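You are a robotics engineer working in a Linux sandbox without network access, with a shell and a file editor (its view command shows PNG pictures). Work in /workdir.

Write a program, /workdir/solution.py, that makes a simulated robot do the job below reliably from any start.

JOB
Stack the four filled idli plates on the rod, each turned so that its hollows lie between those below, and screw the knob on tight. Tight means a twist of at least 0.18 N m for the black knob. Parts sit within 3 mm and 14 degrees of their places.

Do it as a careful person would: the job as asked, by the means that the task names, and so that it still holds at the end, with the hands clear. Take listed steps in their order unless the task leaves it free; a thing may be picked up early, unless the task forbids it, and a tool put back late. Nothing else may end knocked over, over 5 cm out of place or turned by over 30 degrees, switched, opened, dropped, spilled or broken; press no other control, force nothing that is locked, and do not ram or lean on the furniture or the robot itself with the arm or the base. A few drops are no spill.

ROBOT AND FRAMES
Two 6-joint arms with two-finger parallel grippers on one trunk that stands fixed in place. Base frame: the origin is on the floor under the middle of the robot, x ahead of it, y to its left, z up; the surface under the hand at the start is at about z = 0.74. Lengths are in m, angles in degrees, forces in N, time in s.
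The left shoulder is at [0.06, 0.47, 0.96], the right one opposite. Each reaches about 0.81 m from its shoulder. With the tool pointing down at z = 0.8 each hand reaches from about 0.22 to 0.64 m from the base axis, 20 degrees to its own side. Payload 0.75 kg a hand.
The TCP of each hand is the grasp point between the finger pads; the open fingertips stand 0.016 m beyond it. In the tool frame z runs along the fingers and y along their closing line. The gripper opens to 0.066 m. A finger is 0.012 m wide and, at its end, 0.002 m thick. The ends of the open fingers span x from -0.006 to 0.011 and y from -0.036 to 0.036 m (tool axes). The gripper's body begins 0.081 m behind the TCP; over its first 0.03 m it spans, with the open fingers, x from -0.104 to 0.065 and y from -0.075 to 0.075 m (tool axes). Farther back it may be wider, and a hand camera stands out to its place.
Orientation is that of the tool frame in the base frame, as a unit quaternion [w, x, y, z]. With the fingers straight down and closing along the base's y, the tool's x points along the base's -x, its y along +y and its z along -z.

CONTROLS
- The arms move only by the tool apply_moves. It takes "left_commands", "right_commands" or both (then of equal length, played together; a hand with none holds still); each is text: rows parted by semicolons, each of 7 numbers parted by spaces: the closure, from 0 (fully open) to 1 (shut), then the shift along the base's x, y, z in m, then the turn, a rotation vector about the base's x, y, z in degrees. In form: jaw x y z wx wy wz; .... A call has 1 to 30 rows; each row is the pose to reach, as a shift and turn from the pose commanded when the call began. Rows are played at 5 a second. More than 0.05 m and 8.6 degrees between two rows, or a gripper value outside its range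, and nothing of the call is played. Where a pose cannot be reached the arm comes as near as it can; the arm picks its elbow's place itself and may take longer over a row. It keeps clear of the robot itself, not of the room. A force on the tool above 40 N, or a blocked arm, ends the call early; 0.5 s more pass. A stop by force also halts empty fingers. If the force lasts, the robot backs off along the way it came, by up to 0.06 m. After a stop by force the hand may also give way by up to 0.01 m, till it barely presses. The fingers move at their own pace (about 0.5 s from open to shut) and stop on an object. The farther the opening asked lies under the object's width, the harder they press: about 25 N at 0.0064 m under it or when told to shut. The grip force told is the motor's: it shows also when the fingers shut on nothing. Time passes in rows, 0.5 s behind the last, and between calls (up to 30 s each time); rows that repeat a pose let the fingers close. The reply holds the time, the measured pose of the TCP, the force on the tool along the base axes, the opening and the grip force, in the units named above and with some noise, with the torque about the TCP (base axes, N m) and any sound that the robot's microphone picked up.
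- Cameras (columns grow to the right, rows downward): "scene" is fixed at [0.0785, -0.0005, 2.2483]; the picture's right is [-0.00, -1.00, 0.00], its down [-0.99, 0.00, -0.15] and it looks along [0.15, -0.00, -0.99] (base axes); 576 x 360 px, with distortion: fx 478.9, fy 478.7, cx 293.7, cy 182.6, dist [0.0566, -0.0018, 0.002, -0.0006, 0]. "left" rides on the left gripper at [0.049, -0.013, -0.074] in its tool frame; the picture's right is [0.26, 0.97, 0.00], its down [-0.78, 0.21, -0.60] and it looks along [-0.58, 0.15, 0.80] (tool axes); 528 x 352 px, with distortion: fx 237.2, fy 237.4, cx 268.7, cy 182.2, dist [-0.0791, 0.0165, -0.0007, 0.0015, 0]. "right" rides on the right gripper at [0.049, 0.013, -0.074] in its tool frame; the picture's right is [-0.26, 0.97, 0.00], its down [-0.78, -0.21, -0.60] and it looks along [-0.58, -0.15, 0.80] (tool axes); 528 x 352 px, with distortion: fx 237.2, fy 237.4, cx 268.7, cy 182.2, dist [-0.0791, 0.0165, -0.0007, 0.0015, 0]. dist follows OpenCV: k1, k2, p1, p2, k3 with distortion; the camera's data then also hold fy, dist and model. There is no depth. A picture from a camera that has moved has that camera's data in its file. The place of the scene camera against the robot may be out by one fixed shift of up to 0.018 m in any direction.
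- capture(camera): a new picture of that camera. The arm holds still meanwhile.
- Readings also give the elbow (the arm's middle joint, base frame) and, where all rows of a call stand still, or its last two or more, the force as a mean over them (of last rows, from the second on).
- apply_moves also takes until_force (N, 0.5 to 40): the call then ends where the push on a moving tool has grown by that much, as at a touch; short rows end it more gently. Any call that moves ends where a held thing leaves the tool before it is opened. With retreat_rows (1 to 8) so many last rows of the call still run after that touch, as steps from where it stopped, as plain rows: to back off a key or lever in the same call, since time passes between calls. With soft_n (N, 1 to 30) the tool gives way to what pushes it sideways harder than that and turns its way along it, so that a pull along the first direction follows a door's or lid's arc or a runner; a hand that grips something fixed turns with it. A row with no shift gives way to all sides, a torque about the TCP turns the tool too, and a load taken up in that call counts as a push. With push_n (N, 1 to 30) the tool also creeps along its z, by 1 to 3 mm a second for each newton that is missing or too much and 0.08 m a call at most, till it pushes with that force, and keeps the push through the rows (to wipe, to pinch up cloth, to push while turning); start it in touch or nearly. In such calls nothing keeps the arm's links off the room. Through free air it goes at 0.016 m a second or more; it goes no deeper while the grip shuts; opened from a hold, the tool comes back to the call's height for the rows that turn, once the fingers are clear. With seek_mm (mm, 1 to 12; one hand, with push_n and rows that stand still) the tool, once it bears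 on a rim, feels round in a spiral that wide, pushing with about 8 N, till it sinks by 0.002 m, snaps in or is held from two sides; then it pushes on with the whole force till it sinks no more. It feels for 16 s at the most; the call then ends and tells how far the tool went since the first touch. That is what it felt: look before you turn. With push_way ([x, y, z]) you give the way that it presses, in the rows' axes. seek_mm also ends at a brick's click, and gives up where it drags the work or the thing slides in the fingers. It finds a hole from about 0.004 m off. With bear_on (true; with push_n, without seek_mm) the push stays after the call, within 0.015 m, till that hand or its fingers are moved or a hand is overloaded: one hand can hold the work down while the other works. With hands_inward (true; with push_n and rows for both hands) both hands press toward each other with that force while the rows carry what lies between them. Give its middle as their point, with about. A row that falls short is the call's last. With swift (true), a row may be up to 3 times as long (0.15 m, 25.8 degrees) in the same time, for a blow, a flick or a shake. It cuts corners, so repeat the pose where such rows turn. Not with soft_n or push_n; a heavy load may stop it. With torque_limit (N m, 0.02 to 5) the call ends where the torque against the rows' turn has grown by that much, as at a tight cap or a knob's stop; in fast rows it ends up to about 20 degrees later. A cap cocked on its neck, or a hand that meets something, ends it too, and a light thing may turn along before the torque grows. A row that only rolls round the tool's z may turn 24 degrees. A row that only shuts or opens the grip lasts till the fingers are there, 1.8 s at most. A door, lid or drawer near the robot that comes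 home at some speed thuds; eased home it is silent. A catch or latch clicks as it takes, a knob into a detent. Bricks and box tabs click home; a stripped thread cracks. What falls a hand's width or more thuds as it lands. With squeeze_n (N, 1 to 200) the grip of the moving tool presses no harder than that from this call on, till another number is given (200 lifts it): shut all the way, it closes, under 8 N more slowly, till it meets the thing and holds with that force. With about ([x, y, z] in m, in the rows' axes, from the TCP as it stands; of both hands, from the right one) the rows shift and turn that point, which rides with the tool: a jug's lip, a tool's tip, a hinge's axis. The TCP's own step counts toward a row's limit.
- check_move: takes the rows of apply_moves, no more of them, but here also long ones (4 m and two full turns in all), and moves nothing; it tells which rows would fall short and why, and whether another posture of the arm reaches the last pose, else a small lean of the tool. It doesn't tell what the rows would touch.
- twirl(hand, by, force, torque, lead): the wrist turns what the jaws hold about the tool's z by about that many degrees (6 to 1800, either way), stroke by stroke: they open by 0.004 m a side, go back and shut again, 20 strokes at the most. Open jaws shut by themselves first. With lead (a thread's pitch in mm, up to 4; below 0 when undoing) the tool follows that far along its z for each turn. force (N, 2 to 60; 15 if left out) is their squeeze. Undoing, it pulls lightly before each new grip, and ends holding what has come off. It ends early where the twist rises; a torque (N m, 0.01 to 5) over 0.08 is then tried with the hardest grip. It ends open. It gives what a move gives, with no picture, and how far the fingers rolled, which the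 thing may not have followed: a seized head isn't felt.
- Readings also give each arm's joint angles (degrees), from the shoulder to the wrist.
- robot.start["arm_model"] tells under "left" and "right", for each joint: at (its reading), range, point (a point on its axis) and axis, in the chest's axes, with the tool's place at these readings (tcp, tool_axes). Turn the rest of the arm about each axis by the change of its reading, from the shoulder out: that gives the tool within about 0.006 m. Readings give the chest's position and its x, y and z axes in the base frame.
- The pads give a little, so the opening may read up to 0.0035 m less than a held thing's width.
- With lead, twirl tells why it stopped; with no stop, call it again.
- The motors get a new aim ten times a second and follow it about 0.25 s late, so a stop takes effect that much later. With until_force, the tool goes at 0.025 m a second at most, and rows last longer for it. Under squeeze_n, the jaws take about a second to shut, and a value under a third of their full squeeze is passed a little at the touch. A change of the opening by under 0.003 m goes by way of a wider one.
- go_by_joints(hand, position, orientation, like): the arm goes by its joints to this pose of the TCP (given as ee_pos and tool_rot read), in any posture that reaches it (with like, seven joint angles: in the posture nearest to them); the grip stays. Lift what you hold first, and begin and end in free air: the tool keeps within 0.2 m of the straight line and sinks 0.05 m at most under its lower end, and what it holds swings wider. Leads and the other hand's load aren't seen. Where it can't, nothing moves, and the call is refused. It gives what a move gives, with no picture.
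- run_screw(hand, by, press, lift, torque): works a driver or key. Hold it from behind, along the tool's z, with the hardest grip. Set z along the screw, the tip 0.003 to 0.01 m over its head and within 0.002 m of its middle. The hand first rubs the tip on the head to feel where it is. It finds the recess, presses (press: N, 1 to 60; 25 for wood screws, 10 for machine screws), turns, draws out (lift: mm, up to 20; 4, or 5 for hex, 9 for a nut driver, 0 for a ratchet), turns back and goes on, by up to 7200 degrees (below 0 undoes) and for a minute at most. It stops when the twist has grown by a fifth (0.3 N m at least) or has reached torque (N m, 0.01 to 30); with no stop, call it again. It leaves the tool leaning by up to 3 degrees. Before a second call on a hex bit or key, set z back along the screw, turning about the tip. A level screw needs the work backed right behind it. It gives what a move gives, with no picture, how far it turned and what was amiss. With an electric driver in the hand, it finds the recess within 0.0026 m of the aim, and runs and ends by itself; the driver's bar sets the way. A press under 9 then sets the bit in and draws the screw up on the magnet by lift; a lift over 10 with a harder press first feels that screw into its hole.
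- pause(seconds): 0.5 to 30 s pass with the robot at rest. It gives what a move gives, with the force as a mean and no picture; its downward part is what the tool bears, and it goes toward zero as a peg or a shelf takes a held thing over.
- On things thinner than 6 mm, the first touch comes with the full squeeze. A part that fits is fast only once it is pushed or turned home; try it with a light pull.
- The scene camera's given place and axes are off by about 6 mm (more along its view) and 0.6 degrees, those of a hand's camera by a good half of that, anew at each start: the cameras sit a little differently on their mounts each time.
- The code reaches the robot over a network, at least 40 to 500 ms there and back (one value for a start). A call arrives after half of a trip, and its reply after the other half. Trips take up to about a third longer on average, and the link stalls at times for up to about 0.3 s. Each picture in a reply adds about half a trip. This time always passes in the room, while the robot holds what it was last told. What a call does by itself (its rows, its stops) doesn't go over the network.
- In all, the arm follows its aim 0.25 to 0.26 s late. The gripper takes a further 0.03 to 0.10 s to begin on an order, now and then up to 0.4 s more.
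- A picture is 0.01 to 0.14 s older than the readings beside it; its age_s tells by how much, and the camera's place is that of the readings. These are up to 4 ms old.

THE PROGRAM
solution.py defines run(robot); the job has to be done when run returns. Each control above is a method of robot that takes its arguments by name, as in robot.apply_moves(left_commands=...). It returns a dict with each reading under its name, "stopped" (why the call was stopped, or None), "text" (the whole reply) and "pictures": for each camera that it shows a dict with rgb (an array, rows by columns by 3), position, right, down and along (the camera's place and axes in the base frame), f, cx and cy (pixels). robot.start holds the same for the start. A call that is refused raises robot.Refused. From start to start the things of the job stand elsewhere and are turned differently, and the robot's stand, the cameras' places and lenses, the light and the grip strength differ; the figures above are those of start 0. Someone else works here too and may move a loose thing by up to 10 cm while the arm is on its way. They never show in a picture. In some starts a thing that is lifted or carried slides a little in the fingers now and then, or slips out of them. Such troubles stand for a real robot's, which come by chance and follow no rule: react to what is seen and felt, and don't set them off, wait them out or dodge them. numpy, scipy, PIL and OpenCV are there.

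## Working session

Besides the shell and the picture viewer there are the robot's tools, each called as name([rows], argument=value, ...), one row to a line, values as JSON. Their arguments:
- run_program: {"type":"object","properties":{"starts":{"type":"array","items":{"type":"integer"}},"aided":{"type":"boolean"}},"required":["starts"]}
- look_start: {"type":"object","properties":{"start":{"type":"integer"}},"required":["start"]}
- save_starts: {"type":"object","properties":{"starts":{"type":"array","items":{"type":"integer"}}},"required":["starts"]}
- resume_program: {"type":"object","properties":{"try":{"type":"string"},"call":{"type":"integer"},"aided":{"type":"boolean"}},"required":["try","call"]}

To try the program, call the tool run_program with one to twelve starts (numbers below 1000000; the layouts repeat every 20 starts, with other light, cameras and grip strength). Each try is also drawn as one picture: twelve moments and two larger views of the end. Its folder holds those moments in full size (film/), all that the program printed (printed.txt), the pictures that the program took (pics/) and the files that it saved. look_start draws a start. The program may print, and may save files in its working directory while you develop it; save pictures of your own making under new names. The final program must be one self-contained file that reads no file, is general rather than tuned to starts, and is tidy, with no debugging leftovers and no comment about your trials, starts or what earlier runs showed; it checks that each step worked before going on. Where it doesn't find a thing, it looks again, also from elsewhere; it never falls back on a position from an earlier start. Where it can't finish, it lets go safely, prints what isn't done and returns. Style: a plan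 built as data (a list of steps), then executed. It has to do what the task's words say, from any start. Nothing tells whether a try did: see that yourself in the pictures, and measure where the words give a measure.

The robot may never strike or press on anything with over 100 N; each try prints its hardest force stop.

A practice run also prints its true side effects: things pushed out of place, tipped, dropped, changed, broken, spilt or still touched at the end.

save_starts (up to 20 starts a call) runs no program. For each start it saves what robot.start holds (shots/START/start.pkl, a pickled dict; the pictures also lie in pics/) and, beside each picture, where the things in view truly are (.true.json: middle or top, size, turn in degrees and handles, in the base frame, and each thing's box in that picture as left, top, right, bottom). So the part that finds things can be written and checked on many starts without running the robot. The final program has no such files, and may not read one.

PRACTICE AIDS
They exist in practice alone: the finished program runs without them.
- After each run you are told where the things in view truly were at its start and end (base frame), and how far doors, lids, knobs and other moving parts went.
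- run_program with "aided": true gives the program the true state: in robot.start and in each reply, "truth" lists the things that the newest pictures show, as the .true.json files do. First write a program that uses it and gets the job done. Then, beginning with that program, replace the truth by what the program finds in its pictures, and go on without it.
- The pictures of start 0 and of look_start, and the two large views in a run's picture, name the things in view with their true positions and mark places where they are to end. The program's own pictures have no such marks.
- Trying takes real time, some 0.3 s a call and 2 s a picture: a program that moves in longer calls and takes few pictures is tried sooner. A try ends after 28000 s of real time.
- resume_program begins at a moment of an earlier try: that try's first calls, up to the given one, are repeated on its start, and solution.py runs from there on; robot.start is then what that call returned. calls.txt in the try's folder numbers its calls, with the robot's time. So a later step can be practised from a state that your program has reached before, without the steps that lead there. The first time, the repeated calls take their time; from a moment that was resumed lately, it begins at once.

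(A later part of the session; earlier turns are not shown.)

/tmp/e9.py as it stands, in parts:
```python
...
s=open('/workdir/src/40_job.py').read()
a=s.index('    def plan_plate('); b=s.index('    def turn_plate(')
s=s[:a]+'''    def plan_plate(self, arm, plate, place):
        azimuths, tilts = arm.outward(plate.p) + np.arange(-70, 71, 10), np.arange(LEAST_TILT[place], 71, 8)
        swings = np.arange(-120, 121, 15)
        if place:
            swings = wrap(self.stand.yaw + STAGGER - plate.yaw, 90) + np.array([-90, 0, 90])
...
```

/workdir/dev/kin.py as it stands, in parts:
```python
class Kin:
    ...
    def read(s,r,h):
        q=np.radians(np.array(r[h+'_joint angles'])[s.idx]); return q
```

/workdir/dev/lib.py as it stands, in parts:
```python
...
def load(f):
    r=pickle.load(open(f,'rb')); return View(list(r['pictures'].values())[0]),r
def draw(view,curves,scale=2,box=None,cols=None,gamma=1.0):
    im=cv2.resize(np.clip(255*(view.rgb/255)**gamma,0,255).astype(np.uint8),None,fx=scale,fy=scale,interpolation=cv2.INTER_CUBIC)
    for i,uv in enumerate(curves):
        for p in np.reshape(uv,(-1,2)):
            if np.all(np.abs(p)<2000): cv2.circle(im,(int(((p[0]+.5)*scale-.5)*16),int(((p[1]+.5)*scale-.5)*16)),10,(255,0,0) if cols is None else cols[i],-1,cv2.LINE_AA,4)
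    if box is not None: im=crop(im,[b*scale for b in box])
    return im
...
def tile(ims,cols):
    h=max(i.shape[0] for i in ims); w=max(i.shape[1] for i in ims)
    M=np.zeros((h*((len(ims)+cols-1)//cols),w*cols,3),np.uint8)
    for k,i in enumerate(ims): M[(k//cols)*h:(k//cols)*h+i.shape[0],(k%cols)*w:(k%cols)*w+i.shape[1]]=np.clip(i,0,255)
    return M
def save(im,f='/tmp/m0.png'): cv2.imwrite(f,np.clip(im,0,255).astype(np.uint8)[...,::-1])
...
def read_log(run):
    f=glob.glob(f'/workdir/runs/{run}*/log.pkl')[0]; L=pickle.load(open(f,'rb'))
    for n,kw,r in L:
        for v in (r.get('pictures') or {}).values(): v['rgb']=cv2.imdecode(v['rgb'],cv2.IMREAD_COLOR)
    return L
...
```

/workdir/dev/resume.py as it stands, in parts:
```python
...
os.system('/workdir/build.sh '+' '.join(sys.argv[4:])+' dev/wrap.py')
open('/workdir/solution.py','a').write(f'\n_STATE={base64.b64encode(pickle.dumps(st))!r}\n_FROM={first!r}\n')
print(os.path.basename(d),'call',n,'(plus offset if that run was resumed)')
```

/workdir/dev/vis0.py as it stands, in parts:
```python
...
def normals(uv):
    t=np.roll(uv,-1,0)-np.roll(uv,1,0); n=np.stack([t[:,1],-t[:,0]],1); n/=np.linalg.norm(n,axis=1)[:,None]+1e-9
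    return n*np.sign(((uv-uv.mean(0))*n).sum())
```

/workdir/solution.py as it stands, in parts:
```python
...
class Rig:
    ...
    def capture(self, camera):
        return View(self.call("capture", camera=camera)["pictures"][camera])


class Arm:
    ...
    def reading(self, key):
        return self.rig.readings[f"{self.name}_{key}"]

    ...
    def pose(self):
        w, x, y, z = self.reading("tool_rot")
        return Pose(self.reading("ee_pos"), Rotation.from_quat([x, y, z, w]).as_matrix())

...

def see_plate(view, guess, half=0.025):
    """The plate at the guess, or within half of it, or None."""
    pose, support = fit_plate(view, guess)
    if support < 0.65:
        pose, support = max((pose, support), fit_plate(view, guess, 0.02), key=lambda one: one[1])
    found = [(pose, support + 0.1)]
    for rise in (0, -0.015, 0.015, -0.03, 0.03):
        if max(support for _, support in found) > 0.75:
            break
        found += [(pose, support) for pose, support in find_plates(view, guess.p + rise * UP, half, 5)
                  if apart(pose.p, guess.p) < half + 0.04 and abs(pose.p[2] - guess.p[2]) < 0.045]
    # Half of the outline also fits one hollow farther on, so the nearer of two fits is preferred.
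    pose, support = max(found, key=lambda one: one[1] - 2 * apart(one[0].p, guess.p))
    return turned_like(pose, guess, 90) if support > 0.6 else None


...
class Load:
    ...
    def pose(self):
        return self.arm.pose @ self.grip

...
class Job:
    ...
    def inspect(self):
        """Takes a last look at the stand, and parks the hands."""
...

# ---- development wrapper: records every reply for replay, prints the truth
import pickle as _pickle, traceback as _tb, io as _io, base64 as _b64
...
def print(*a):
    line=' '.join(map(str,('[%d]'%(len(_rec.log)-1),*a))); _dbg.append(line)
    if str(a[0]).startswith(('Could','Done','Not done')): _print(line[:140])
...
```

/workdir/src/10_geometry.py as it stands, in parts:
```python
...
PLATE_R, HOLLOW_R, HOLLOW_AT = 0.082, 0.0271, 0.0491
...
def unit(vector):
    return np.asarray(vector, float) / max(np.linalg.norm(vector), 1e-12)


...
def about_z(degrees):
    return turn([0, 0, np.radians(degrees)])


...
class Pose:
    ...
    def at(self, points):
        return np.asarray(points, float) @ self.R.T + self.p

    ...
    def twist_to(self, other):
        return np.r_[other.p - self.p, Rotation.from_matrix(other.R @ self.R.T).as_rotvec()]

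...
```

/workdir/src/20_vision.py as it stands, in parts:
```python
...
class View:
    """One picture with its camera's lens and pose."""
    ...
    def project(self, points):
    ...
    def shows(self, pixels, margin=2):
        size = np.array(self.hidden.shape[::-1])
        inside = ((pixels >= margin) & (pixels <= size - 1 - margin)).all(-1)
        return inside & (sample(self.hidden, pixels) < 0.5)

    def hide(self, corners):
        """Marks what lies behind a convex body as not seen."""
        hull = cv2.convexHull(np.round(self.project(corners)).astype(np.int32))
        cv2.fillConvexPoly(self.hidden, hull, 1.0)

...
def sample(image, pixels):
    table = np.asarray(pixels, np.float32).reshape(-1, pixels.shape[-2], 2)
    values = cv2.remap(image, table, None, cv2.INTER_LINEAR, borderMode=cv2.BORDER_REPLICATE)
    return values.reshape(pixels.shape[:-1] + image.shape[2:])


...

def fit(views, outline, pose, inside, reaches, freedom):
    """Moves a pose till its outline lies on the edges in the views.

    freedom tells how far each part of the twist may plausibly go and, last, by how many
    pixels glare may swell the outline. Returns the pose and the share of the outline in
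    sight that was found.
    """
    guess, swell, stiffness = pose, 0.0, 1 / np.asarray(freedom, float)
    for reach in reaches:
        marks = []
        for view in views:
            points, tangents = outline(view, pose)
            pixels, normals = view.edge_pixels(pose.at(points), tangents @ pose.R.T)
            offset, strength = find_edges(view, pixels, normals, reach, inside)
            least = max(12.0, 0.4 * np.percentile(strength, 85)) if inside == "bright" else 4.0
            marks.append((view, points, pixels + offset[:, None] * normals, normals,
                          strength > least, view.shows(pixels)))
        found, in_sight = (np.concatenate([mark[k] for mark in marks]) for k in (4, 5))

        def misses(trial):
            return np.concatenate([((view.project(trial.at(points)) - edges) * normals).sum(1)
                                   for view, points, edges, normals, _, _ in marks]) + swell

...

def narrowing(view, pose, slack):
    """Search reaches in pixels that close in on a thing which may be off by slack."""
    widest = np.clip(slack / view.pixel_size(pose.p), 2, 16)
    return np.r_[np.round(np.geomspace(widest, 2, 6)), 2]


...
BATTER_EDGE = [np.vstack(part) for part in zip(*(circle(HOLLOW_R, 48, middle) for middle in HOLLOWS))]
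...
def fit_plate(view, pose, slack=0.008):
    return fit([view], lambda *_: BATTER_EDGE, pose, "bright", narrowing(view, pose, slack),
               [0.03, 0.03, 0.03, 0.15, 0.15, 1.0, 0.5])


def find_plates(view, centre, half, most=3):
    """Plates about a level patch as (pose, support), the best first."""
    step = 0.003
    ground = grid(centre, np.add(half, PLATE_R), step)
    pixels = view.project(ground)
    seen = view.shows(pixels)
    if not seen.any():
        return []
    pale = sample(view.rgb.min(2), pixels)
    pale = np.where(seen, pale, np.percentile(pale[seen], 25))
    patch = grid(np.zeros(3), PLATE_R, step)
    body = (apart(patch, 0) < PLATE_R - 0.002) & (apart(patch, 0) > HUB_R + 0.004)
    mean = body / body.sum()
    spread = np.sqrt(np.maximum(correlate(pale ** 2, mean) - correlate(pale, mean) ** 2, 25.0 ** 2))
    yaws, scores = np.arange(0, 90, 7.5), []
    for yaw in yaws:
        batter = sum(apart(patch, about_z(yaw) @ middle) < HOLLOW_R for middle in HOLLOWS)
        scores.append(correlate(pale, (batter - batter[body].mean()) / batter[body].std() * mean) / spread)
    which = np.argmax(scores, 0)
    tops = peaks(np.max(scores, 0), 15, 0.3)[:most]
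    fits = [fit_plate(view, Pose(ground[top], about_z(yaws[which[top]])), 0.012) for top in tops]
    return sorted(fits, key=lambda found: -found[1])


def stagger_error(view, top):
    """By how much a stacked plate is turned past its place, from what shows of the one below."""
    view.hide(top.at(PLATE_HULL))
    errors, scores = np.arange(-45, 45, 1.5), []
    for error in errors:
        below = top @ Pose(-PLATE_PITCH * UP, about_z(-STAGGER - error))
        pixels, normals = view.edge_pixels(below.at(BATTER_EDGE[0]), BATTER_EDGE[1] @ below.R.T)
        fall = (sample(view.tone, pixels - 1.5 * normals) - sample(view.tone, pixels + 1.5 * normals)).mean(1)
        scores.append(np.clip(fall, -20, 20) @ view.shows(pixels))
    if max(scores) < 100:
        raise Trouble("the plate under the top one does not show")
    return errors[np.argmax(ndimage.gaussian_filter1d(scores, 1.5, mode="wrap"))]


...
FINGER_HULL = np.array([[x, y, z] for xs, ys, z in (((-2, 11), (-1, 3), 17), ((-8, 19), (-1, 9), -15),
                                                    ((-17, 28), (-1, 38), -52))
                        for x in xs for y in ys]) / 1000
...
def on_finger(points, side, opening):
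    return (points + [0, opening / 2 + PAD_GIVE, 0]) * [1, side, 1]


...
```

View /tmp/m0.png

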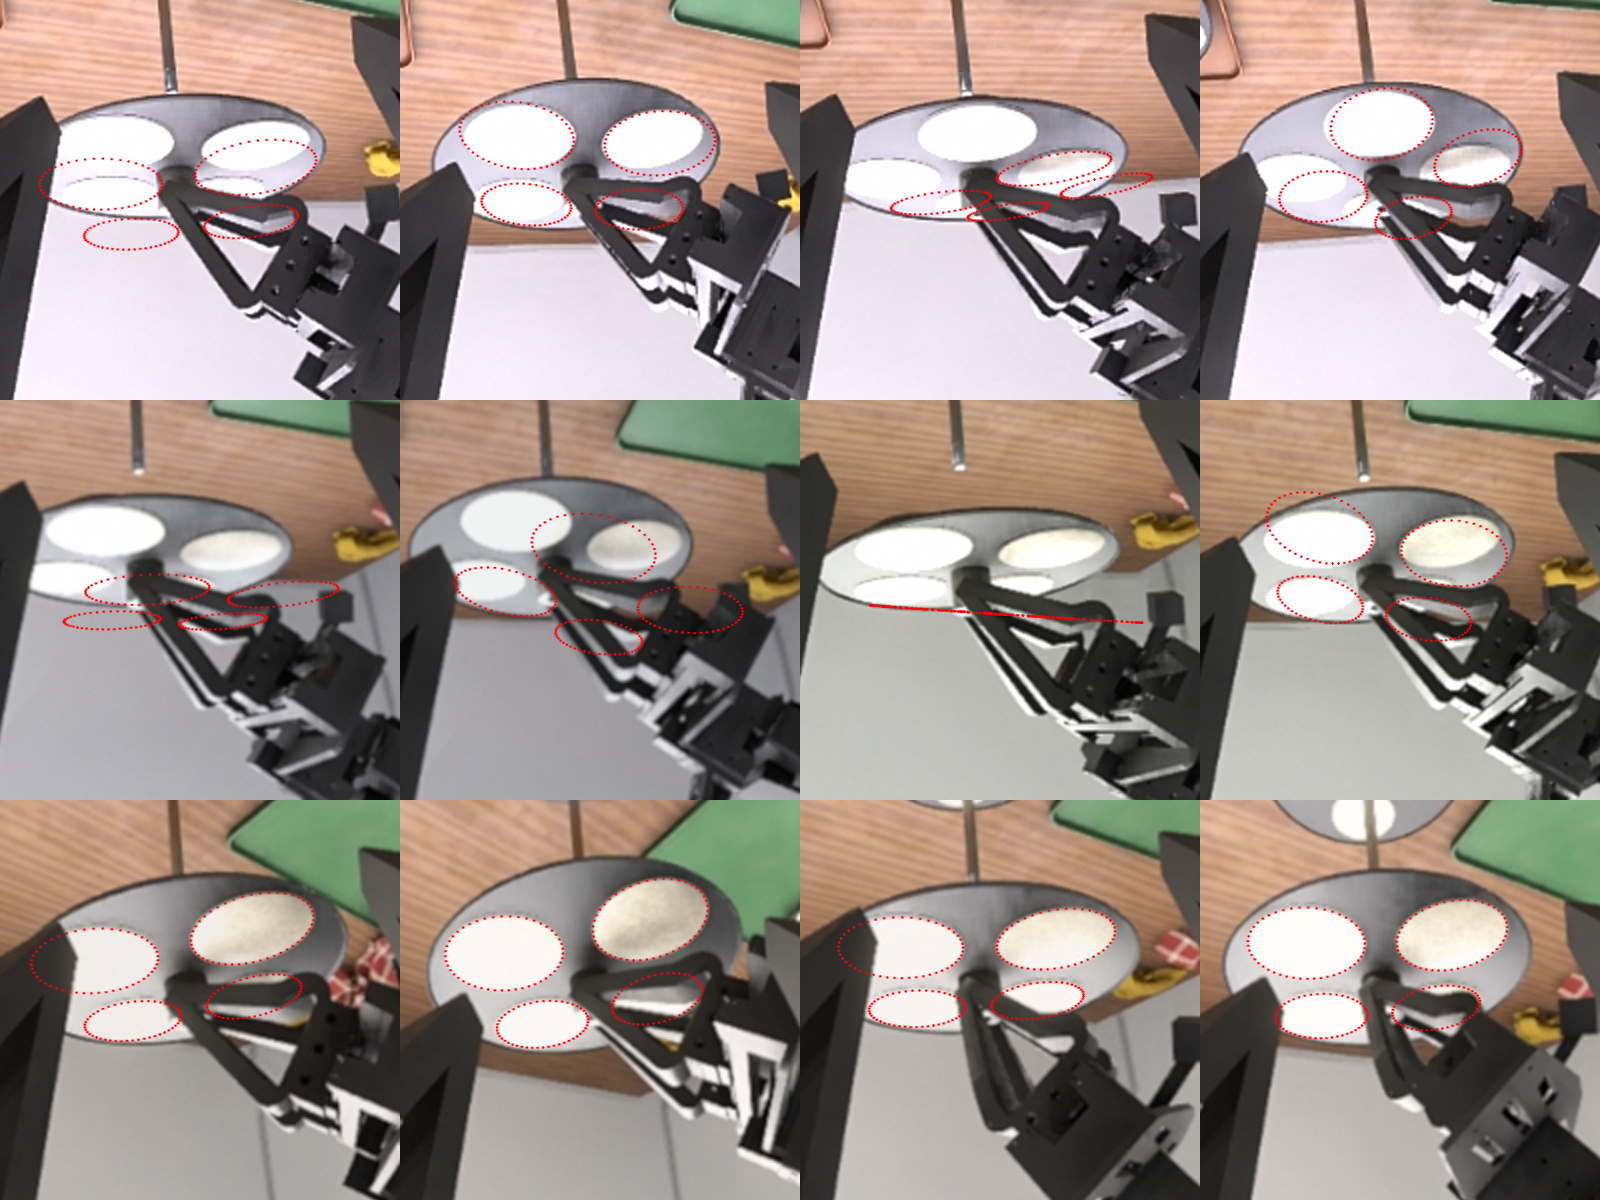

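```bash
cd /workdir; mkdir -p /tmp/cases; cat > dev/cases.py <<'E'
"""replays runs with their own program and records every see_plate call"""
import sys,pickle,glob,cv2,numpy as np,inspect,os
cv2.setNumThreads(1)
for run in sys.argv[1:]:
    d=f'/workdir/runs/{run}'
    L=pickle.load(open(d+'/log.pkl','rb'))
    for n,kw,r in L:
        for v in (r.get('pictures') or {}).values(): v['rgb']=cv2.imdecode(v['rgb'],cv2.IMREAD_COLOR)
    class End(BaseException): pass
    class Replay:
        class Refused(Exception): pass
        def __init__(s): s.start=L[0][2]; s.i=0
        def __getattr__(s,name):
            def f(**kw):
                s.i+=1
                if s.i>=len(L) or L[s.i][0]!=name: raise End(s.i)
                return L[s.i][2]
            return f
    src=open(d+'/solution.py').read(); src=src[:src.index('# ---- development wrapper')]
    G={'_true':lambda n:[],'print':lambda *a:None}; exec(src,G)
    R=Replay(); out=[]; sp=G['see_plate']; jobs=[]; ji=G['Job'].__init__; vi=G['View'].__init__
    def init(s,r): ji(s,r); jobs.append(s)
    def vinit(s,p): vi(s,p); s.i=R.i
    G['Job'].__init__=init; G['View'].__init__=vinit
    def see_plate(view,guess,half=0.025):
        r=sp(view,guess,half); j=jobs[0]
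        cam=L[view.i][1].get('camera')
        other=[a for a in j.arms if a.name!=cam][0]
        out.append(dict(run=run,i=view.i,cam=cam,by=[f.function for f in inspect.stack(0)[1:3]],pose=(view.pose.p,view.pose.R),hidden=np.packbits(view.hidden>0.5),
            guess=(guess.p,guess.R),half=half,result=r and (r.p,r.R),holder=j.load.arm.name if j.load else None,
            other=(other.pose.p,other.pose.R,other.reading('opening')),pic={**L[view.i][2]['pictures'][cam],'rgb':cv2.imencode('.png',L[view.i][2]['pictures'][cam]['rgb'])[1]},
            truth=[t for t in L[view.i][2].get('truth',[]) if 'plate' in t['name']],stacked=j.stacked))
        return r
    G['see_plate']=see_plate
    try: G['run'](R)
    except End as e: print(run,'diverged at',e)
    pickle.dump(out,open(f'/tmp/cases/{run}.pkl','wb')); print(run,len(out),R.i,len(L),flush=True)
E
export OMP_NUM_THREADS=1 OPENBLAS_NUM_THREADS=1
(time python3 dev/cases.py 032_start41 032_start43 032_start47 032_start40 032_start48 032_start51 032_start55 031_start37 031_start39) > /tmp/c1.txt 2>&1 &
(time python3 dev/cases.py 032_start44 032_start54 032_start49 032_start52 032_start53 030_start28 031_start42 031_start50 031_start34) > /tmp/c2.txt 2>&1 ; wait; cat /tmp/c1.txt /tmp/c2.txt
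```

```text
Still running in the background as job /tmp/bash_jobs.1000/e6f1ac63db2d (pid 7876).
```

```bash
cd /workdir; cat /tmp/c1.txt /tmp/c2.txt; cat > dev/caselib.py <<'E'
exec(open('/workdir/dev/lib.py').read())
cv2.setNumThreads(1)
np.set_printoptions(precision=3,suppress=True,linewidth=220)
def all_cases():
    C=[]
    for f in sorted(glob.glob('/tmp/cases/*.pkl')): C+=pickle.load(open(f,'rb'))
    return C
def case_view(c):
    v=View({**c['pic'],'rgb':cv2.imdecode(c['pic']['rgb'],cv2.IMREAD_COLOR)}); v.pose=Pose(*c['pose'])
    v.hidden=np.unpackbits(c['hidden'])[:v.hidden.size].reshape(v.hidden.shape).astype(np.float32); return v
def case_truth(c):
    g=c['guess'][0]
    return min(c['truth'],key=lambda t:np.linalg.norm(np.array(t['centre'])-g)) if c['truth'] else None
E
cat > /tmp/a.py <<'E'
exec(open('/workdir/dev/caselib.py').read())
C=all_cases(); import collections
S=collections.defaultdict(list)
for c in C:
    k=(c['by'][0],c['by'][1] if c['by'][0] in('see_stand','<listcomp>') else '')
    if c['result'] is None: S[k].append(0); print('none',c['run'],c['i'],k); continue
    v=case_view(c); p,s=fit([v],lambda *_:BATTER_EDGE,Pose(*c['result']),'bright',[2],[0.03,0.03,0.03,0.15,0.15,1.0,0.5]); S[k].append(s)
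for k,s in S.items(): print(k,len(s),np.percentile(s,[0,1,5,25,50]))
E
python3 /tmp/a.py
```

```text
032_start41 157 636 637
032_start43 144 611 612
032_start47 135 553 554
032_start40 118 483 484
032_start48 117 499 500
032_start51 118 490 491
032_start55 129 555 556
031_start37 124 520 521
031_start39 120 480 481

real	9m56.383s
user	9m34.888s
sys	0m5.212s
032_start44 140 578 579
032_start54 182 744 745
032_start49 144 581 582
032_start52 115 468 469
032_start53 123 487 488
030_start28 144 574 575
031_start42 126 563 564
031_start50 135 555 556
031_start34 120 494 495

real	11m20.444s
user	10m49.620s
sys	0m5.654s
none 032_start41 99 ('find_rod', '')
none 032_start41 101 ('find_rod', '')
none 032_start41 166 ('find_rod', '')
none 032_start41 168 ('find_rod', '')
none 032_start43 72 ('find_rod', '')
none 032_start43 74 ('find_rod', '')
none 032_start43 107 ('find_rod', '')
none 032_start43 407 ('measure', '')
none 032_start44 71 ('find_rod', '')
none 032_start44 73 ('find_rod', '')
none 032_start44 107 ('find_rod', '')
none 032_start44 109 ('find_rod', '')
none 032_start54 78 ('find_rod', '')
none 032_start54 80 ('find_rod', '')
none 032_start54 124 ('find_rod', '')
none 032_start54 126 ('find_rod', '')
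none 032_start54 163 ('check_hold', '')
none 032_start54 165 ('find_rod', '')
none 032_start54 167 ('find_rod', '')
none 032_start54 210 ('find_rod', '')
none 032_start54 278 ('find_rod', '')
none 032_start54 280 ('find_rod', '')
none 032_start54 316 ('find_rod', '')
none 032_start54 318 ('find_rod', '')
('thread_plate', '') 92 [0.943 0.952 0.976 0.984 0.989]
('take', '') 474 [0.686 0.72  0.773 0.837 0.883]
('check_hold', '') 259 [0.    0.519 0.642 0.755 0.807]
('find_rod', '') 169 [0.    0.    0.    0.753 0.84 ]
('steer', '') 672 [0.75  0.759 0.771 0.807 0.833]
('see_stand', 'see_top') 341 [0.791 0.798 0.811 0.856 0.89 ]
('see_stand', 'find_rod') 110 [0.906 0.917 0.924 0.943 0.953]
('see_stand', 'survey') 12 [0.99  0.99  0.99  0.99  0.992]
('measure', '') 227 [0.    0.677 0.78  0.814 0.874]
('align_scene', '') 34 [0.958 0.96  0.967 0.983 0.989]
('turn_plate', '') 1 [0.962 0.962 0.962 0.962 0.962]
```

```bash
cd /workdir; cat > /tmp/a.py <<'E'
exec(open('/workdir/dev/caselib.py').read())
C=all_cases(); ims=[]
for c in C:
    if (c['run'],c['i']) in (('032_start43',407),('032_start54',163),('032_start54',165),('032_start54',161),('032_start43',107),('032_start54',210)):
        v=case_view(c); g=Pose(*c['guess']); print(c['run'],c['i'],c['by'],g.p,case_truth(c))
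        ims.append(draw(v,[v.project(g.at(BATTER_EDGE[0]))],1))
    if c['by'][0]=='find_rod':
        v=case_view(c); g=Pose(*(c['result'] or c['guess'])); d=unit(v.pose.p-g.p)
        el=np.degrees(np.arcsin(d@g.axis))
        if c['result'] is None or el<22: print(c['run'],c['i'],c['stacked'],round(el,1),c['result'] is not None, c['result'] and (mm(g.p-c['guess'][0]),np.round(np.degrees(Pose(*c['guess']).twist_to(g)[3:]),1)))
save(tile(ims,2))
E
python3 /tmp/a.py
```

```text
030_start28 103 0 19.5 True (array([ -4.5, -14. ,   6.5]), array([ 1.7, -5.7, -6.7]))
030_start28 176 1 16.7 True (array([-0.6, -9.7,  5.5]), array([ 1.6, -6. , -4.7]))
030_start28 271 2 21.3 True (array([  0.4,  20.2, -20.5]), array([-0.6,  5.7,  4.5]))
030_start28 273 2 21.6 True (array([ 7.2,  2.9, 12. ]), array([-2.1,  5.4,  3.3]))
030_start28 366 3 19.4 True (array([  2.6,  19.7, -21.1]), array([-0.6,  5.6,  4.2]))
030_start28 368 3 21.1 True (array([ 8.8,  1.4, 10.5]), array([-2.2,  5.6,  3.2]))
031_start34 69 0 16.9 True (array([-12.1, -19.6,  19.2]), array([ 2.5, -2.3, -6.5]))
031_start34 136 1 16.2 True (array([ -6. , -14.6,  18.6]), array([ 2.3, -2.7, -4.4]))
031_start34 195 2 20.0 True (array([ 5. ,  9.8, 13.7]), array([-1.5,  1.5,  3.1]))
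031_start34 272 3 21.6 True (array([ 5.8,  9.8, 12.7]), array([-1.6,  1.6,  3.2]))
031_start39 71 0 21.1 True (array([ -3.3, -14.2,   3. ]), array([-4. , -0.5, -1.4]))
031_start39 138 1 19.0 True (array([  0.4, -11.3,   3.8]), array([-3.5, -1.8, -0.1]))
031_start39 201 2 21.8 True (array([ -0.1,   8.1, -11.1]), array([ 2.8,  1.2, -0.7]))
031_start39 203 2 21.9 True (array([-8.2,  2.7,  8.4]), array([-2.1,  0.7, -2.5]))
031_start42 226 2 21.2 True (array([-1.4, -2.9,  4. ]), array([-0.4,  2.7, -1.2]))
031_start42 228 2 21.5 True (array([ 6.8, -5.7,  7.9]), array([-0.7,  1.9, -0.9]))
031_start42 314 3 20.1 True (array([-4.4, -1.8,  1.3]), array([ 0.1,  3.7, -1.7]))
031_start42 316 3 18.7 True (array([ 6.3, -2.6, 12.9]), array([-0.5,  2. , -0.6]))
031_start50 70 0 20.4 True (array([-2.7, 17.2, 19.7]), array([-2.1, -2.7,  4.9]))
031_start50 72 0 19.9 True (array([ 2.9,  3.2, -9.9]), array([-3.8, -2.4,  2.8]))
031_start50 186 1 20.3 True (array([-6.5,  8.4,  6.8]), array([-3.1, -3. ,  3.5]))
031_start50 188 1 20.2 True (array([ -0.2,   2.1, -18. ]), array([-4.3, -2.1,  1.6]))
031_start50 256 2 18.6 True (array([ 7.1, -8.2,  4.3]), array([ 2.9,  2.6, -3. ]))
031_start50 258 2 19.0 True (array([ -1.2,  -2.6, -10.7]), array([ 3.1,  3.6, -3.5]))
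031_start50 308 3 18.3 True (array([ 7.3, -8.6,  0.4]), array([ 2.8,  2.6, -3.4]))
032_start40 155 1 21.1 True (array([12.2,  3.5, -8.7]), array([-0.3, -2.2, -0.7]))
032_start40 216 2 21.0 True (array([-6.2, -8.9,  4.7]), array([-0.9,  3. ,  1.8]))
032_start40 218 2 21.0 True (array([ 5.7, -7.9,  3.7]), array([-0. ,  1.6,  2.9]))
032_start40 270 3 18.2 True (array([-8.4, -8.7,  3.5]), array([-0.1,  2.8,  1.6]))
032_start40 272 3 17.6 True (array([ 5.5, -5.9,  7.1]), array([0.6, 1.2, 2.8]))
032_start41 99 0 22.2 False None
032_start41 101 0 29.5 False None
032_start41 166 0 22.9 False None
032_start41 168 0 29.5 False None
032_start41 349 2 20.4 True (array([-5.7,  9.4,  5.6]), array([ 0.8, -3. ,  0.2]))
032_start41 428 3 18.7 True (array([-5.4, 10.5,  6.5]), array([ 1.2, -3.4,  0.6]))
032_start43 72 0 22.6 False None
032_start43 74 0 30.5 False None
032_start43 107 ['find_rod', 'thread_plate'] [0.395 0.083 0.99 ] {'name': 'idli plate', 'centre': [0.398, 0.085, 0.995], 'size': [0.164, 0.164, 0.036], 'yaw': 127.0, 'tilt': 2, 'foot_top_z': [0.974, 1.016]}
032_start43 107 0 22.0 False None
032_start43 192 1 19.0 True (array([ 10.7, -15.8, -20.3]), array([-0.4,  6.7, -2.5]))
032_start43 194 1 21.5 True (array([ 7.8, -1.4,  9.5]), array([1.3, 6.6, 0.5]))
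032_start43 260 2 16.4 True (array([-11.2,  14.2,   2.4]), array([ 0.6, -6.7,  2.5]))
032_start43 333 3 16.3 True (array([-10.5,  14.1,   3.2]), array([ 0.5, -7. ,  2.7]))
032_start43 407 ['measure', 'lower_knob'] [0.392 0.081 0.892] {'name': 'idli plate', 'centre': [0.392, 0.078, 0.896], 'size': [0.164, 0.164, 0.036], 'yaw': 75.0, 'tilt': 0, 'foot_top_z': [0.878, 0.914]}
032_start44 71 0 22.1 False None
032_start44 73 0 30.8 False None
032_start44 107 0 24.1 False None
032_start44 109 0 32.0 False None
032_start44 145 0 19.0 True (array([  1.9,  -8. , -14. ]), array([-2.7,  5.9,  2.4]))
032_start44 147 0 20.5 True (array([-1.4, -0.9,  9.6]), array([-0.3,  5.5,  4.3]))
032_start44 209 1 20.5 True (array([  0.9, -11. , -12.1]), array([-2.9,  5.3,  2.3]))
032_start44 211 1 19.7 True (array([-2.2, -3.4, 11.4]), array([-0.4,  5. ,  4.2]))
032_start44 348 3 20.4 True (array([-13.2,  17.9,  -8.6]), array([ 3.3, -4.2, -2.6]))
032_start47 68 0 19.8 True (array([-10.1,   2.6,   4.7]), array([-0.7,  5.4,  0.2]))
032_start47 70 0 19.3 True (array([-1. ,  6.6, 10.6]), array([-1.3,  4.6, -0.2]))
032_start47 143 1 20.3 True (array([-4.1,  0.7,  9.9]), array([-0.9,  3.7,  0.2]))
032_start47 145 1 19.4 True (array([-0.8,  4.2, 10.9]), array([-1.6,  3.1,  0.1]))
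032_start48 206 2 19.7 True (array([  3.1,  18. , -16.6]), array([0.1, 6.1, 4.4]))
032_start48 208 2 21.3 True (array([ 6. ,  1.7, 15.3]), array([-1.7,  5.4,  2.3]))
032_start48 274 3 20.0 True (array([  1.2,  18.7, -19.7]), array([-0.6,  5.9,  4. ]))
032_start48 276 3 21.0 True (array([ 7.5,  1.8, 13.3]), array([-2.1,  5.7,  3.6]))
032_start49 291 2 20.3 True (array([ 7.8,  5.9, -2.4]), array([-0.8, -1.9,  5.9]))
032_start49 362 3 20.7 True (array([ 8. ,  4.6, -2.5]), array([-0.4, -2. ,  6.1]))
032_start51 220 2 18.5 True (array([-4.7,  8.1, -6.8]), array([ 1.6,  4.7, -1.5]))
032_start51 222 2 19.7 True (array([-4.9,  3. , 14.4]), array([-0.7,  3.6, -2.8]))
032_start51 279 3 17.7 True (array([-5.6,  9.9, -6. ]), array([ 1.8,  4.8, -1.4]))
032_start51 281 3 17.0 True (array([-4.6,  3.4, 16.9]), array([-0.9,  3.5, -2.7]))
032_start52 68 0 19.9 True (array([-5.6,  1.1, -0.8]), array([-1.1,  0.8,  0.1]))
032_start52 70 0 19.4 True (array([-4.1, -0.6, -0.7]), array([-0.3,  1.4,  0.1]))
032_start52 146 1 21.5 True (array([-3.3, -2.1,  0.1]), array([-0.5,  0.5,  0.4]))
032_start52 269 3 19.6 True (array([5.7, 5.3, 6. ]), array([ 1.5, -0.6, -0.3]))
032_start53 153 1 19.2 True (array([ 5.9, -4.7, -2.7]), array([-1.2, -2.6, -4.9]))
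032_start53 217 2 17.8 True (array([  1.5,  12.9, -10.3]), array([0.7, 2.1, 4. ]))
032_start53 219 2 21.9 True (array([ 4.2, -2.4, 10.5]), array([-2. ,  2. ,  2.7]))
032_start53 277 3 20.5 True (array([  2.7,  11.8, -11.4]), array([-0.4,  2.4,  3.3]))
032_start54 78 0 22.5 False None
032_start54 80 0 29.2 False None
032_start54 124 0 22.6 False None
032_start54 126 0 29.4 False None
032_start54 163 ['check_hold', 'carry'] [ 0.361 -0.061  0.978] {'name': 'idli plate', 'centre': [0.347, -0.078, 0.99], 'size': [0.164, 0.164, 0.036], 'yaw': 171.0, 'tilt': 5, 'foot_top_z': [0.963, 1.016]}
032_start54 165 ['find_rod', 'thread_plate'] [ 0.361 -0.061  0.978] {'name': 'idli plate', 'centre': [0.347, -0.077, 0.99], 'size': [0.164, 0.164, 0.036], 'yaw': 171.0, 'tilt': 5, 'foot_top_z': [0.963, 1.017]}
032_start54 165 0 22.7 False None
032_start54 167 0 29.3 False None
032_start54 210 ['find_rod', 'thread_plate'] [ 0.363 -0.063  0.986] {'name': 'idli plate', 'centre': [0.353, -0.07, 0.985], 'size': [0.164, 0.164, 0.036], 'yaw': 114.0, 'tilt': 4, 'foot_top_z': [0.958, 1.012]}
032_start54 210 0 20.5 False None
032_start54 278 1 20.2 False None
032_start54 280 1 27.3 False None
032_start54 316 1 22.4 False None
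032_start54 318 1 29.5 False None
032_start54 360 1 21.4 True (array([ -3.4, -14.1,  16.2]), array([ 2.4, -1.9, -4.2]))
032_start54 427 2 21.9 True (array([ 4.6, 10.3, 14.1]), array([-1.6,  2.1,  3.1]))
032_start54 508 3 19.2 True (array([ 5. , 10.8, 14.6]), array([-1.5,  2.4,  3.4]))
032_start55 69 0 21.1 True (array([4.4, 2.6, 7.2]), array([ 2. , -3.2, -2.7]))
032_start55 136 1 18.5 True (array([ 1.2, -1.5, 10.7]), array([ 1.7, -2.3, -4.5]))
```

View /tmp/m0.png

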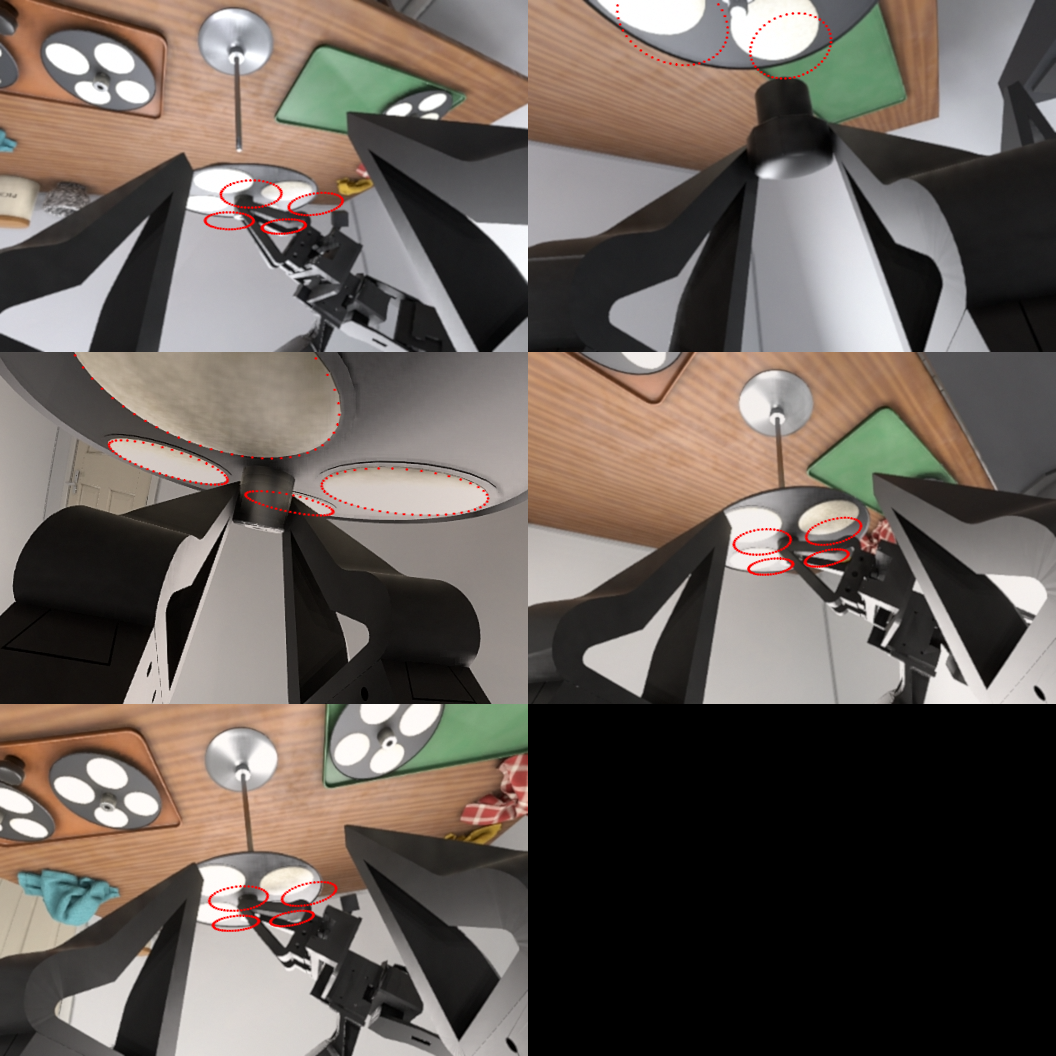

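```bash
cd /workdir; cat > /tmp/a.py <<'E'
exec(open('/workdir/dev/caselib.py').read())
C=[c for c in all_cases() if c['by'][0]=='find_rod' and c['result'] is None]
for c in C[::3]:
    v=case_view(c); g=Pose(*c['guess']); u=v.project(g.p).astype(int)
    print(c['run'],c['i'],u)
    for dy in (-14,-6):
        print('   ',v.rgb[u[1]+dy,u[0]-60:u[0]+40:2].min(1).astype(int))
E
python3 /tmp/a.py
```

```text
032_start41 99 [268 207]
    [247 248 242 245 250 252 252 252 251 252 251 243 242 238 241 240 236 229 228  88 103 101  91  78  71  63  66  76  93 212 211 216 212 215 230 223 226 222 224 228 229 233 225 225 222 227 229 230 229 230]
    [253 255 255 255 254 254 255 254 254 254 255 255 254 255 254 255 255 255 255 134  59  61  62  64  66  67  66  67  68  65  62  60  68 109 177 192 255 255 255 255 254 254 255 254 255 255 225 228 231 202]
032_start41 168 [265 178]
    [255 254 255 255 254 254 255 255 255 253 254 255 254 254 254 255 211 211 204 197 192  83  53  51  46  39  36  32  34  43 148 154 153 154 162 233 228 235 248 252 255 255 254 254 254 254 255 255 254 253]
    [255 254 253 253 255 254 254 254 254 254 254 255 255 255 255 243 226 225 224 222 218 129  58  61  60  60  57  55  62  61  66  67  70  73  70  68  68  67  70  71  71  70  70  70  67  63  59  58  58  60]
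032_start43 107 [269 213]
    [255 252 255 255 255 255 252 225 220 216 213 212 193 100  72  44  38  39  39  37  34  37 127 178 176 179 184 188 194 201 214 232 241 250 255 255 255 255 254 254 254 247 242 236 224 216 209 207 205 205]
    [255 254 254 255 255 254 255 255 245 227 221 221 206 112  55  46  47  46  43  45  46  47  49  50  50  49  49  47  45  45  69 128 193 226 231 215 215 220 218 217 217 216 208 192 140  98 118 146 149 146]
032_start44 107 [272 207]
    [227 240 239 241 238 239 240 241 240 241 239 240 240 240 242 240 241 240 241 241 238 219 138  86  83  90 100 108 114 111 103 128 176 180 183 187 188 190 194 201 198 204 208 209 213 215 217 218 218 223]
    [175 177 183 183 178 174 178 175 180 192 169 190 193 193 189 184 182 152  74  60  46  28  27  27  25  24  28 114 164 159 164 164 174 177 174 174 183 189 200 206 205 203 199 193 189 189 185 184 183 182]
032_start54 80 [267 164]
    [244 244 244 245 245 245 246 245 243 244 244 244 243 242 225 192 189 186 178 169 112  47  36  33  33  38  40  42  45  46  47  48  49  51  50  51  50  49  49  50  49  50  49  49  48  48  48  47  50  51]
    [208 210 210 211 210 206 204 203 200 199 197 193 193 194 193 193 190 188 183 178  91  53  56  55  51  43  41  43  73 101 116 125 141 151 159 167 161 169 174 176 171 165 162 164 168 164 157 143 129 119]
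032_start54 165 [270 199]
    [237 238 237 238 238 238 238 236 236 237 237 238 237 237 235 226 206 193 184 171 147 110  67  37  30  28  26  23  22  31  76 103 112 126 131 138 143 146 145 142 141 143 141 137 133 131 126 125 126 128]
    [216 217 215 213 214 211 209 212 209 207 202 202 201 202 202 205 202 203 202 195 107  52  48  47  47  47  46  47  48  48  50  50  50  50  49  49  50  51  52  51  52  53  52  51  52  50  47  45  42  40]
032_start54 278 [271 202]
    [242 243 242 241 241 243 242 241 242 242 241 242 243 236 217 178 163 151 131 105  81  65  58  53  61  73  92 112 129 139 155 179 209 223 232 237 239 240 239 238 238 238 230 225 216 206 202 202 201 199]
    [222 219 221 221 218 216 213 214 212 212 212 215 220 219 220 215 198  67  92  82  58  48  38  37  41  52  59 149 202 200 186 178 178 192 184 196 216 220 219 215 213 215 215 207 190 183 181 188 201 201]
032_start54 318 [267 173]
    [208 207 207 208 207 206 205 205 203 204 206 209 209 207 208 206 203 196 186 176 143  80  41  31  27  24  24  24  35  83 107 117 129 133 146 196 231 238 239 240 240 240 242 242 242 242 242 242 241 239]
    [241 241 241 241 240 242 241 241 242 241 242 240 236 228 203 187 197 201 200 102  52  53  49  47  49  50  52  54  55  53  52  53  51  58  74  97 127 149 171 176 171 170 170 174 175 172 167 161 161 156]
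```

```bash
cd /workdir; cp -r src /tmp/src_032; cat > /tmp/var.py <<'E'
exec(open('/workdir/dev/caselib.py').read())
P=dict(pw=2,floor=2.0,share=0.15,gam=3,mask=True)
def find_edges(view, pixels, normals, reach, inside):
    steps = np.arange(-reach - 1.5, reach + 1.51, 0.5)
    image = {"bright": view.rgb, "dark": view.tone, "steel": view.tint}[inside]
    line = sample(image, pixels[:, None] + steps[:, None] * normals[:, None])
    fall = ndimage.gaussian_filter1d(line[:, :-2] - line[:, 2:], 1.0, axis=1)
    size = np.sqrt((fall ** 2).mean(2))
    fall = {"bright": fall.mean(2), "dark": size * np.sign(-fall[..., 0]), "steel": size}[inside]
    worth = fall[:, 1:-1] * ((fall[:, 1:-1] >= fall[:, :-2]) & (fall[:, 1:-1] >= fall[:, 2:]))
    if inside == "bright":
        worth = worth * (line[:, 2:-2].min(2) / 255) ** P['pw']
    top = worth.argmax(1) + 1
    a, b, c = (fall[np.arange(len(top)), top + k] for k in (-1, 0, 1))
    offset = steps[1:-1][top] + 0.25 * np.clip((a - c) / np.minimum(a - 2 * b + c, -1e-6), -2, 2)
    return offset, worth.max(1) * view.shows(pixels)
import inspect
src=open('/workdir/src/20_vision.py').read()
s=src[src.index('def fit(views'):src.index('def narrowing')].replace('max(12.0, 0.4 * np.percentile(strength, 85))',"max(P['floor'], P['share'] * np.percentile(strength, 85))"); exec(s)
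s=src[src.index('def find_plates'):src.index('def stagger_error')].replace('pale = sample(view.rgb.min(2), pixels)',"pale = 255*(sample(view.rgb.min(2), pixels)/255)**P['gam']"); exec(s)
def holder_mask(v,c):
    if c['holder'] and c['holder']!=c['cam'] and c['by'][0] in('find_rod','steer'):
        tool=Pose(*c['other'][:2])
        for side in (-1,1): v.hide(tool.at(on_finger(FINGER_HULL,side,c['other'][2])))
def best(v,g,half):
    r=see_plate(v,g,half)
    return (r,fit([v],lambda *_:BATTER_EDGE,r,'bright',[2],[0.03,0.03,0.03,0.15,0.15,1.0,0.5])[1]) if r else (None,0)
E
cat > /tmp/a.py <<'E'
exec(open('/tmp/var.py').read())
C=[c for c in all_cases() if c['result'] is None]
for pw,floor,share,gam in ((0,12,0.4,1),(0,5,0.15,3),(2,2,0.15,1),(2,2,0.15,3),(3,1,0.15,3),(4,1,0.1,5)):
    P.update(pw=pw,floor=floor,share=share,gam=gam); t=time.time()
    out=[best(case_view(c),Pose(*c['guess']),c['half']) for c in C]
    print(pw,floor,share,gam,sum(r is not None for r,s in out),' '.join('%2d'%(100*s) for r,s in out),round(time.time()-t))
E
python3 /tmp/a.py
```

```text
0 12 0.4 1 1  0  0  0  0  0  0  0  0  0  0  0  0  0  0  0  0  0  0 54  0  0  0  0  0 67
0 5 0.15 3 21 60  0 60 67 71 76 62  0 78 73 73 64 64 72  0 71 65 63 71 64 73 73 72 71 52
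2 2 0.15 1 23 60 71 71 74 71 76 68  0 78 73 71 63 68 69 64 70 73 65 77 64 76 72 78 71 42
2 2 0.15 3 23 61 71 69 73 71 76 68  0 78 73 71 63 68 69 64 70 73 65 77 64 76 72 78 71 45
3 1 0.15 3 23 61 71 72 72 70 75 68  0 78 73 71 70 68 68 65 70 71 65 69 63 76 71 78 71 41
4 1 0.1 5 23 66 71 76 72 70 75 69  0 78 73 71 69 67 66 67 68 65 63 65 63 76 71 77 71 35
```

```bash
cd /workdir; cat > /tmp/a.py <<'E'
exec(open('/tmp/var.py').read())
import collections
P.update(pw=float(sys.argv[1]),floor=float(sys.argv[2]),share=float(sys.argv[3]),gam=float(sys.argv[4]))
C=[c for c in all_cases() if c['result'] is not None]
C=[c for k,c in enumerate(C) if c['by'][0] in('find_rod','measure') or k%3==0]
S=collections.defaultdict(list)
for c in C:
    k=(c['by'][0],c['by'][1] if c['by'][0] in('see_stand','<listcomp>') else '')
    v=case_view(c); r,s=best(v,Pose(*c['guess']),c['half'])
    if r is None: print('lost',c['run'],c['i'],k); continue
    e=Pose(*c['result']).twist_to(r); d,a=np.linalg.norm(e[:3])*1000,np.degrees(np.linalg.norm(e[3:]))
    if d>1.5 or a>1.5: print('differs',c['run'],c['i'],k,round(d,1),round(a,1),round(s,2))
    wrong=max(fit_plate(v,r@Pose(about_z(y)@[HOLLOW_AT,HOLLOW_AT,0]))[1] for y in (0,90,180,270)) if len(S[k])%3==0 else np.nan
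    S[k].append((s,d,a,wrong))
for k,s in S.items():
    s=np.array(s); print(k,len(s),'support',np.percentile(s[:,0],[0,5,50]),'mm',np.percentile(s[:,1],[50,95]),'deg',np.percentile(s[:,2],[50,95]),'wrong',np.nanpercentile(s[:,3],[50,90,100]))
E
export OMP_NUM_THREADS=1 OPENBLAS_NUM_THREADS=1
python3 /tmp/a.py 2 2 0.15 3 > /tmp/o1.txt & python3 /tmp/a.py 3 1 0.15 3 > /tmp/o2.txt; wait; cat /tmp/o1.txt; echo; cat /tmp/o2.txt
```

```text
differs 030_start28 59 ('find_rod', '') 69.9 0.2 0.8
('thread_plate', '') 37 support [0.969 0.982 0.99 ] mm [0.014 0.03 ] deg [0.005 0.024] wrong [0.658 0.704 0.711]
('take', '') 155 support [0.709 0.772 0.885] mm [0.004 0.045] deg [0.004 0.036] wrong [0.647 0.781 0.833]
('check_hold', '') 85 support [0.651 0.706 0.813] mm [0.009 0.153] deg [0.01  0.154] wrong [0.599 0.661 0.686]
('find_rod', '') 147 support [0.688 0.764 0.849] mm [0.023 0.262] deg [0.013 0.163] wrong [0.733 0.833 0.868]
('steer', '') 228 support [0.688 0.75  0.818] mm [0.02  0.071] deg [0.011 0.041] wrong [0.593 0.717 0.833]
('see_stand', 'find_rod') 37 support [0.922 0.926 0.953] mm [0.015 0.053] deg [0.008 0.024] wrong [0.6   0.699 0.72 ]
('measure', '') 226 support [0.616 0.782 0.888] mm [0.006 0.033] deg [0.005 0.029] wrong [0.564 0.729 0.833]
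('see_stand', 'see_top') 110 support [0.807 0.814 0.886] mm [0.002 0.019] deg [0.003 0.017] wrong [0.668 0.75  0.833]
('align_scene', '') 10 support [0.974 0.976 0.986] mm [0.009 0.018] deg [0.011 0.029] wrong [0.625 0.761 0.814]
('see_stand', 'survey') 5 support [0.99  0.991 1.   ] mm [0.008 0.032] deg [0.003 0.047] wrong [0.5 0.5 0.5]

differs 030_start28 59 ('find_rod', '') 69.9 0.2 0.8
('thread_plate', '') 37 support [0.969 0.982 0.99 ] mm [0.014 0.032] deg [0.006 0.025] wrong [0.644 0.704 0.711]
('take', '') 155 support [0.645 0.693 0.874] mm [0.007 0.073] deg [0.007 0.06 ] wrong [0.636 0.78  0.833]
('check_hold', '') 85 support [0.547 0.602 0.764] mm [0.026 0.195] deg [0.023 0.295] wrong [0.564 0.628 0.642]
('find_rod', '') 147 support [0.611 0.712 0.823] mm [0.046 0.338] deg [0.023 0.172] wrong [0.719 0.833 0.868]
('steer', '') 228 support [0.667 0.703 0.786] mm [0.038 0.151] deg [0.019 0.073] wrong [0.587 0.717 0.833]
('see_stand', 'find_rod') 37 support [0.911 0.921 0.953] mm [0.017 0.065] deg [0.009 0.024] wrong [0.6   0.69  0.706]
('measure', '') 226 support [0.616 0.78  0.884] mm [0.007 0.031] deg [0.006 0.03 ] wrong [0.564 0.725 0.833]
('see_stand', 'see_top') 110 support [0.803 0.81  0.885] mm [0.003 0.018] deg [0.003 0.018] wrong [0.668 0.75  0.833]
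('align_scene', '') 10 support [0.974 0.976 0.986] mm [0.008 0.018] deg [0.011 0.028] wrong [0.609 0.753 0.814]
('see_stand', 'survey') 5 support [0.99  0.991 1.   ] mm [0.002 0.032] deg [0.006 0.047] wrong [0.5 0.5 0.5]
```

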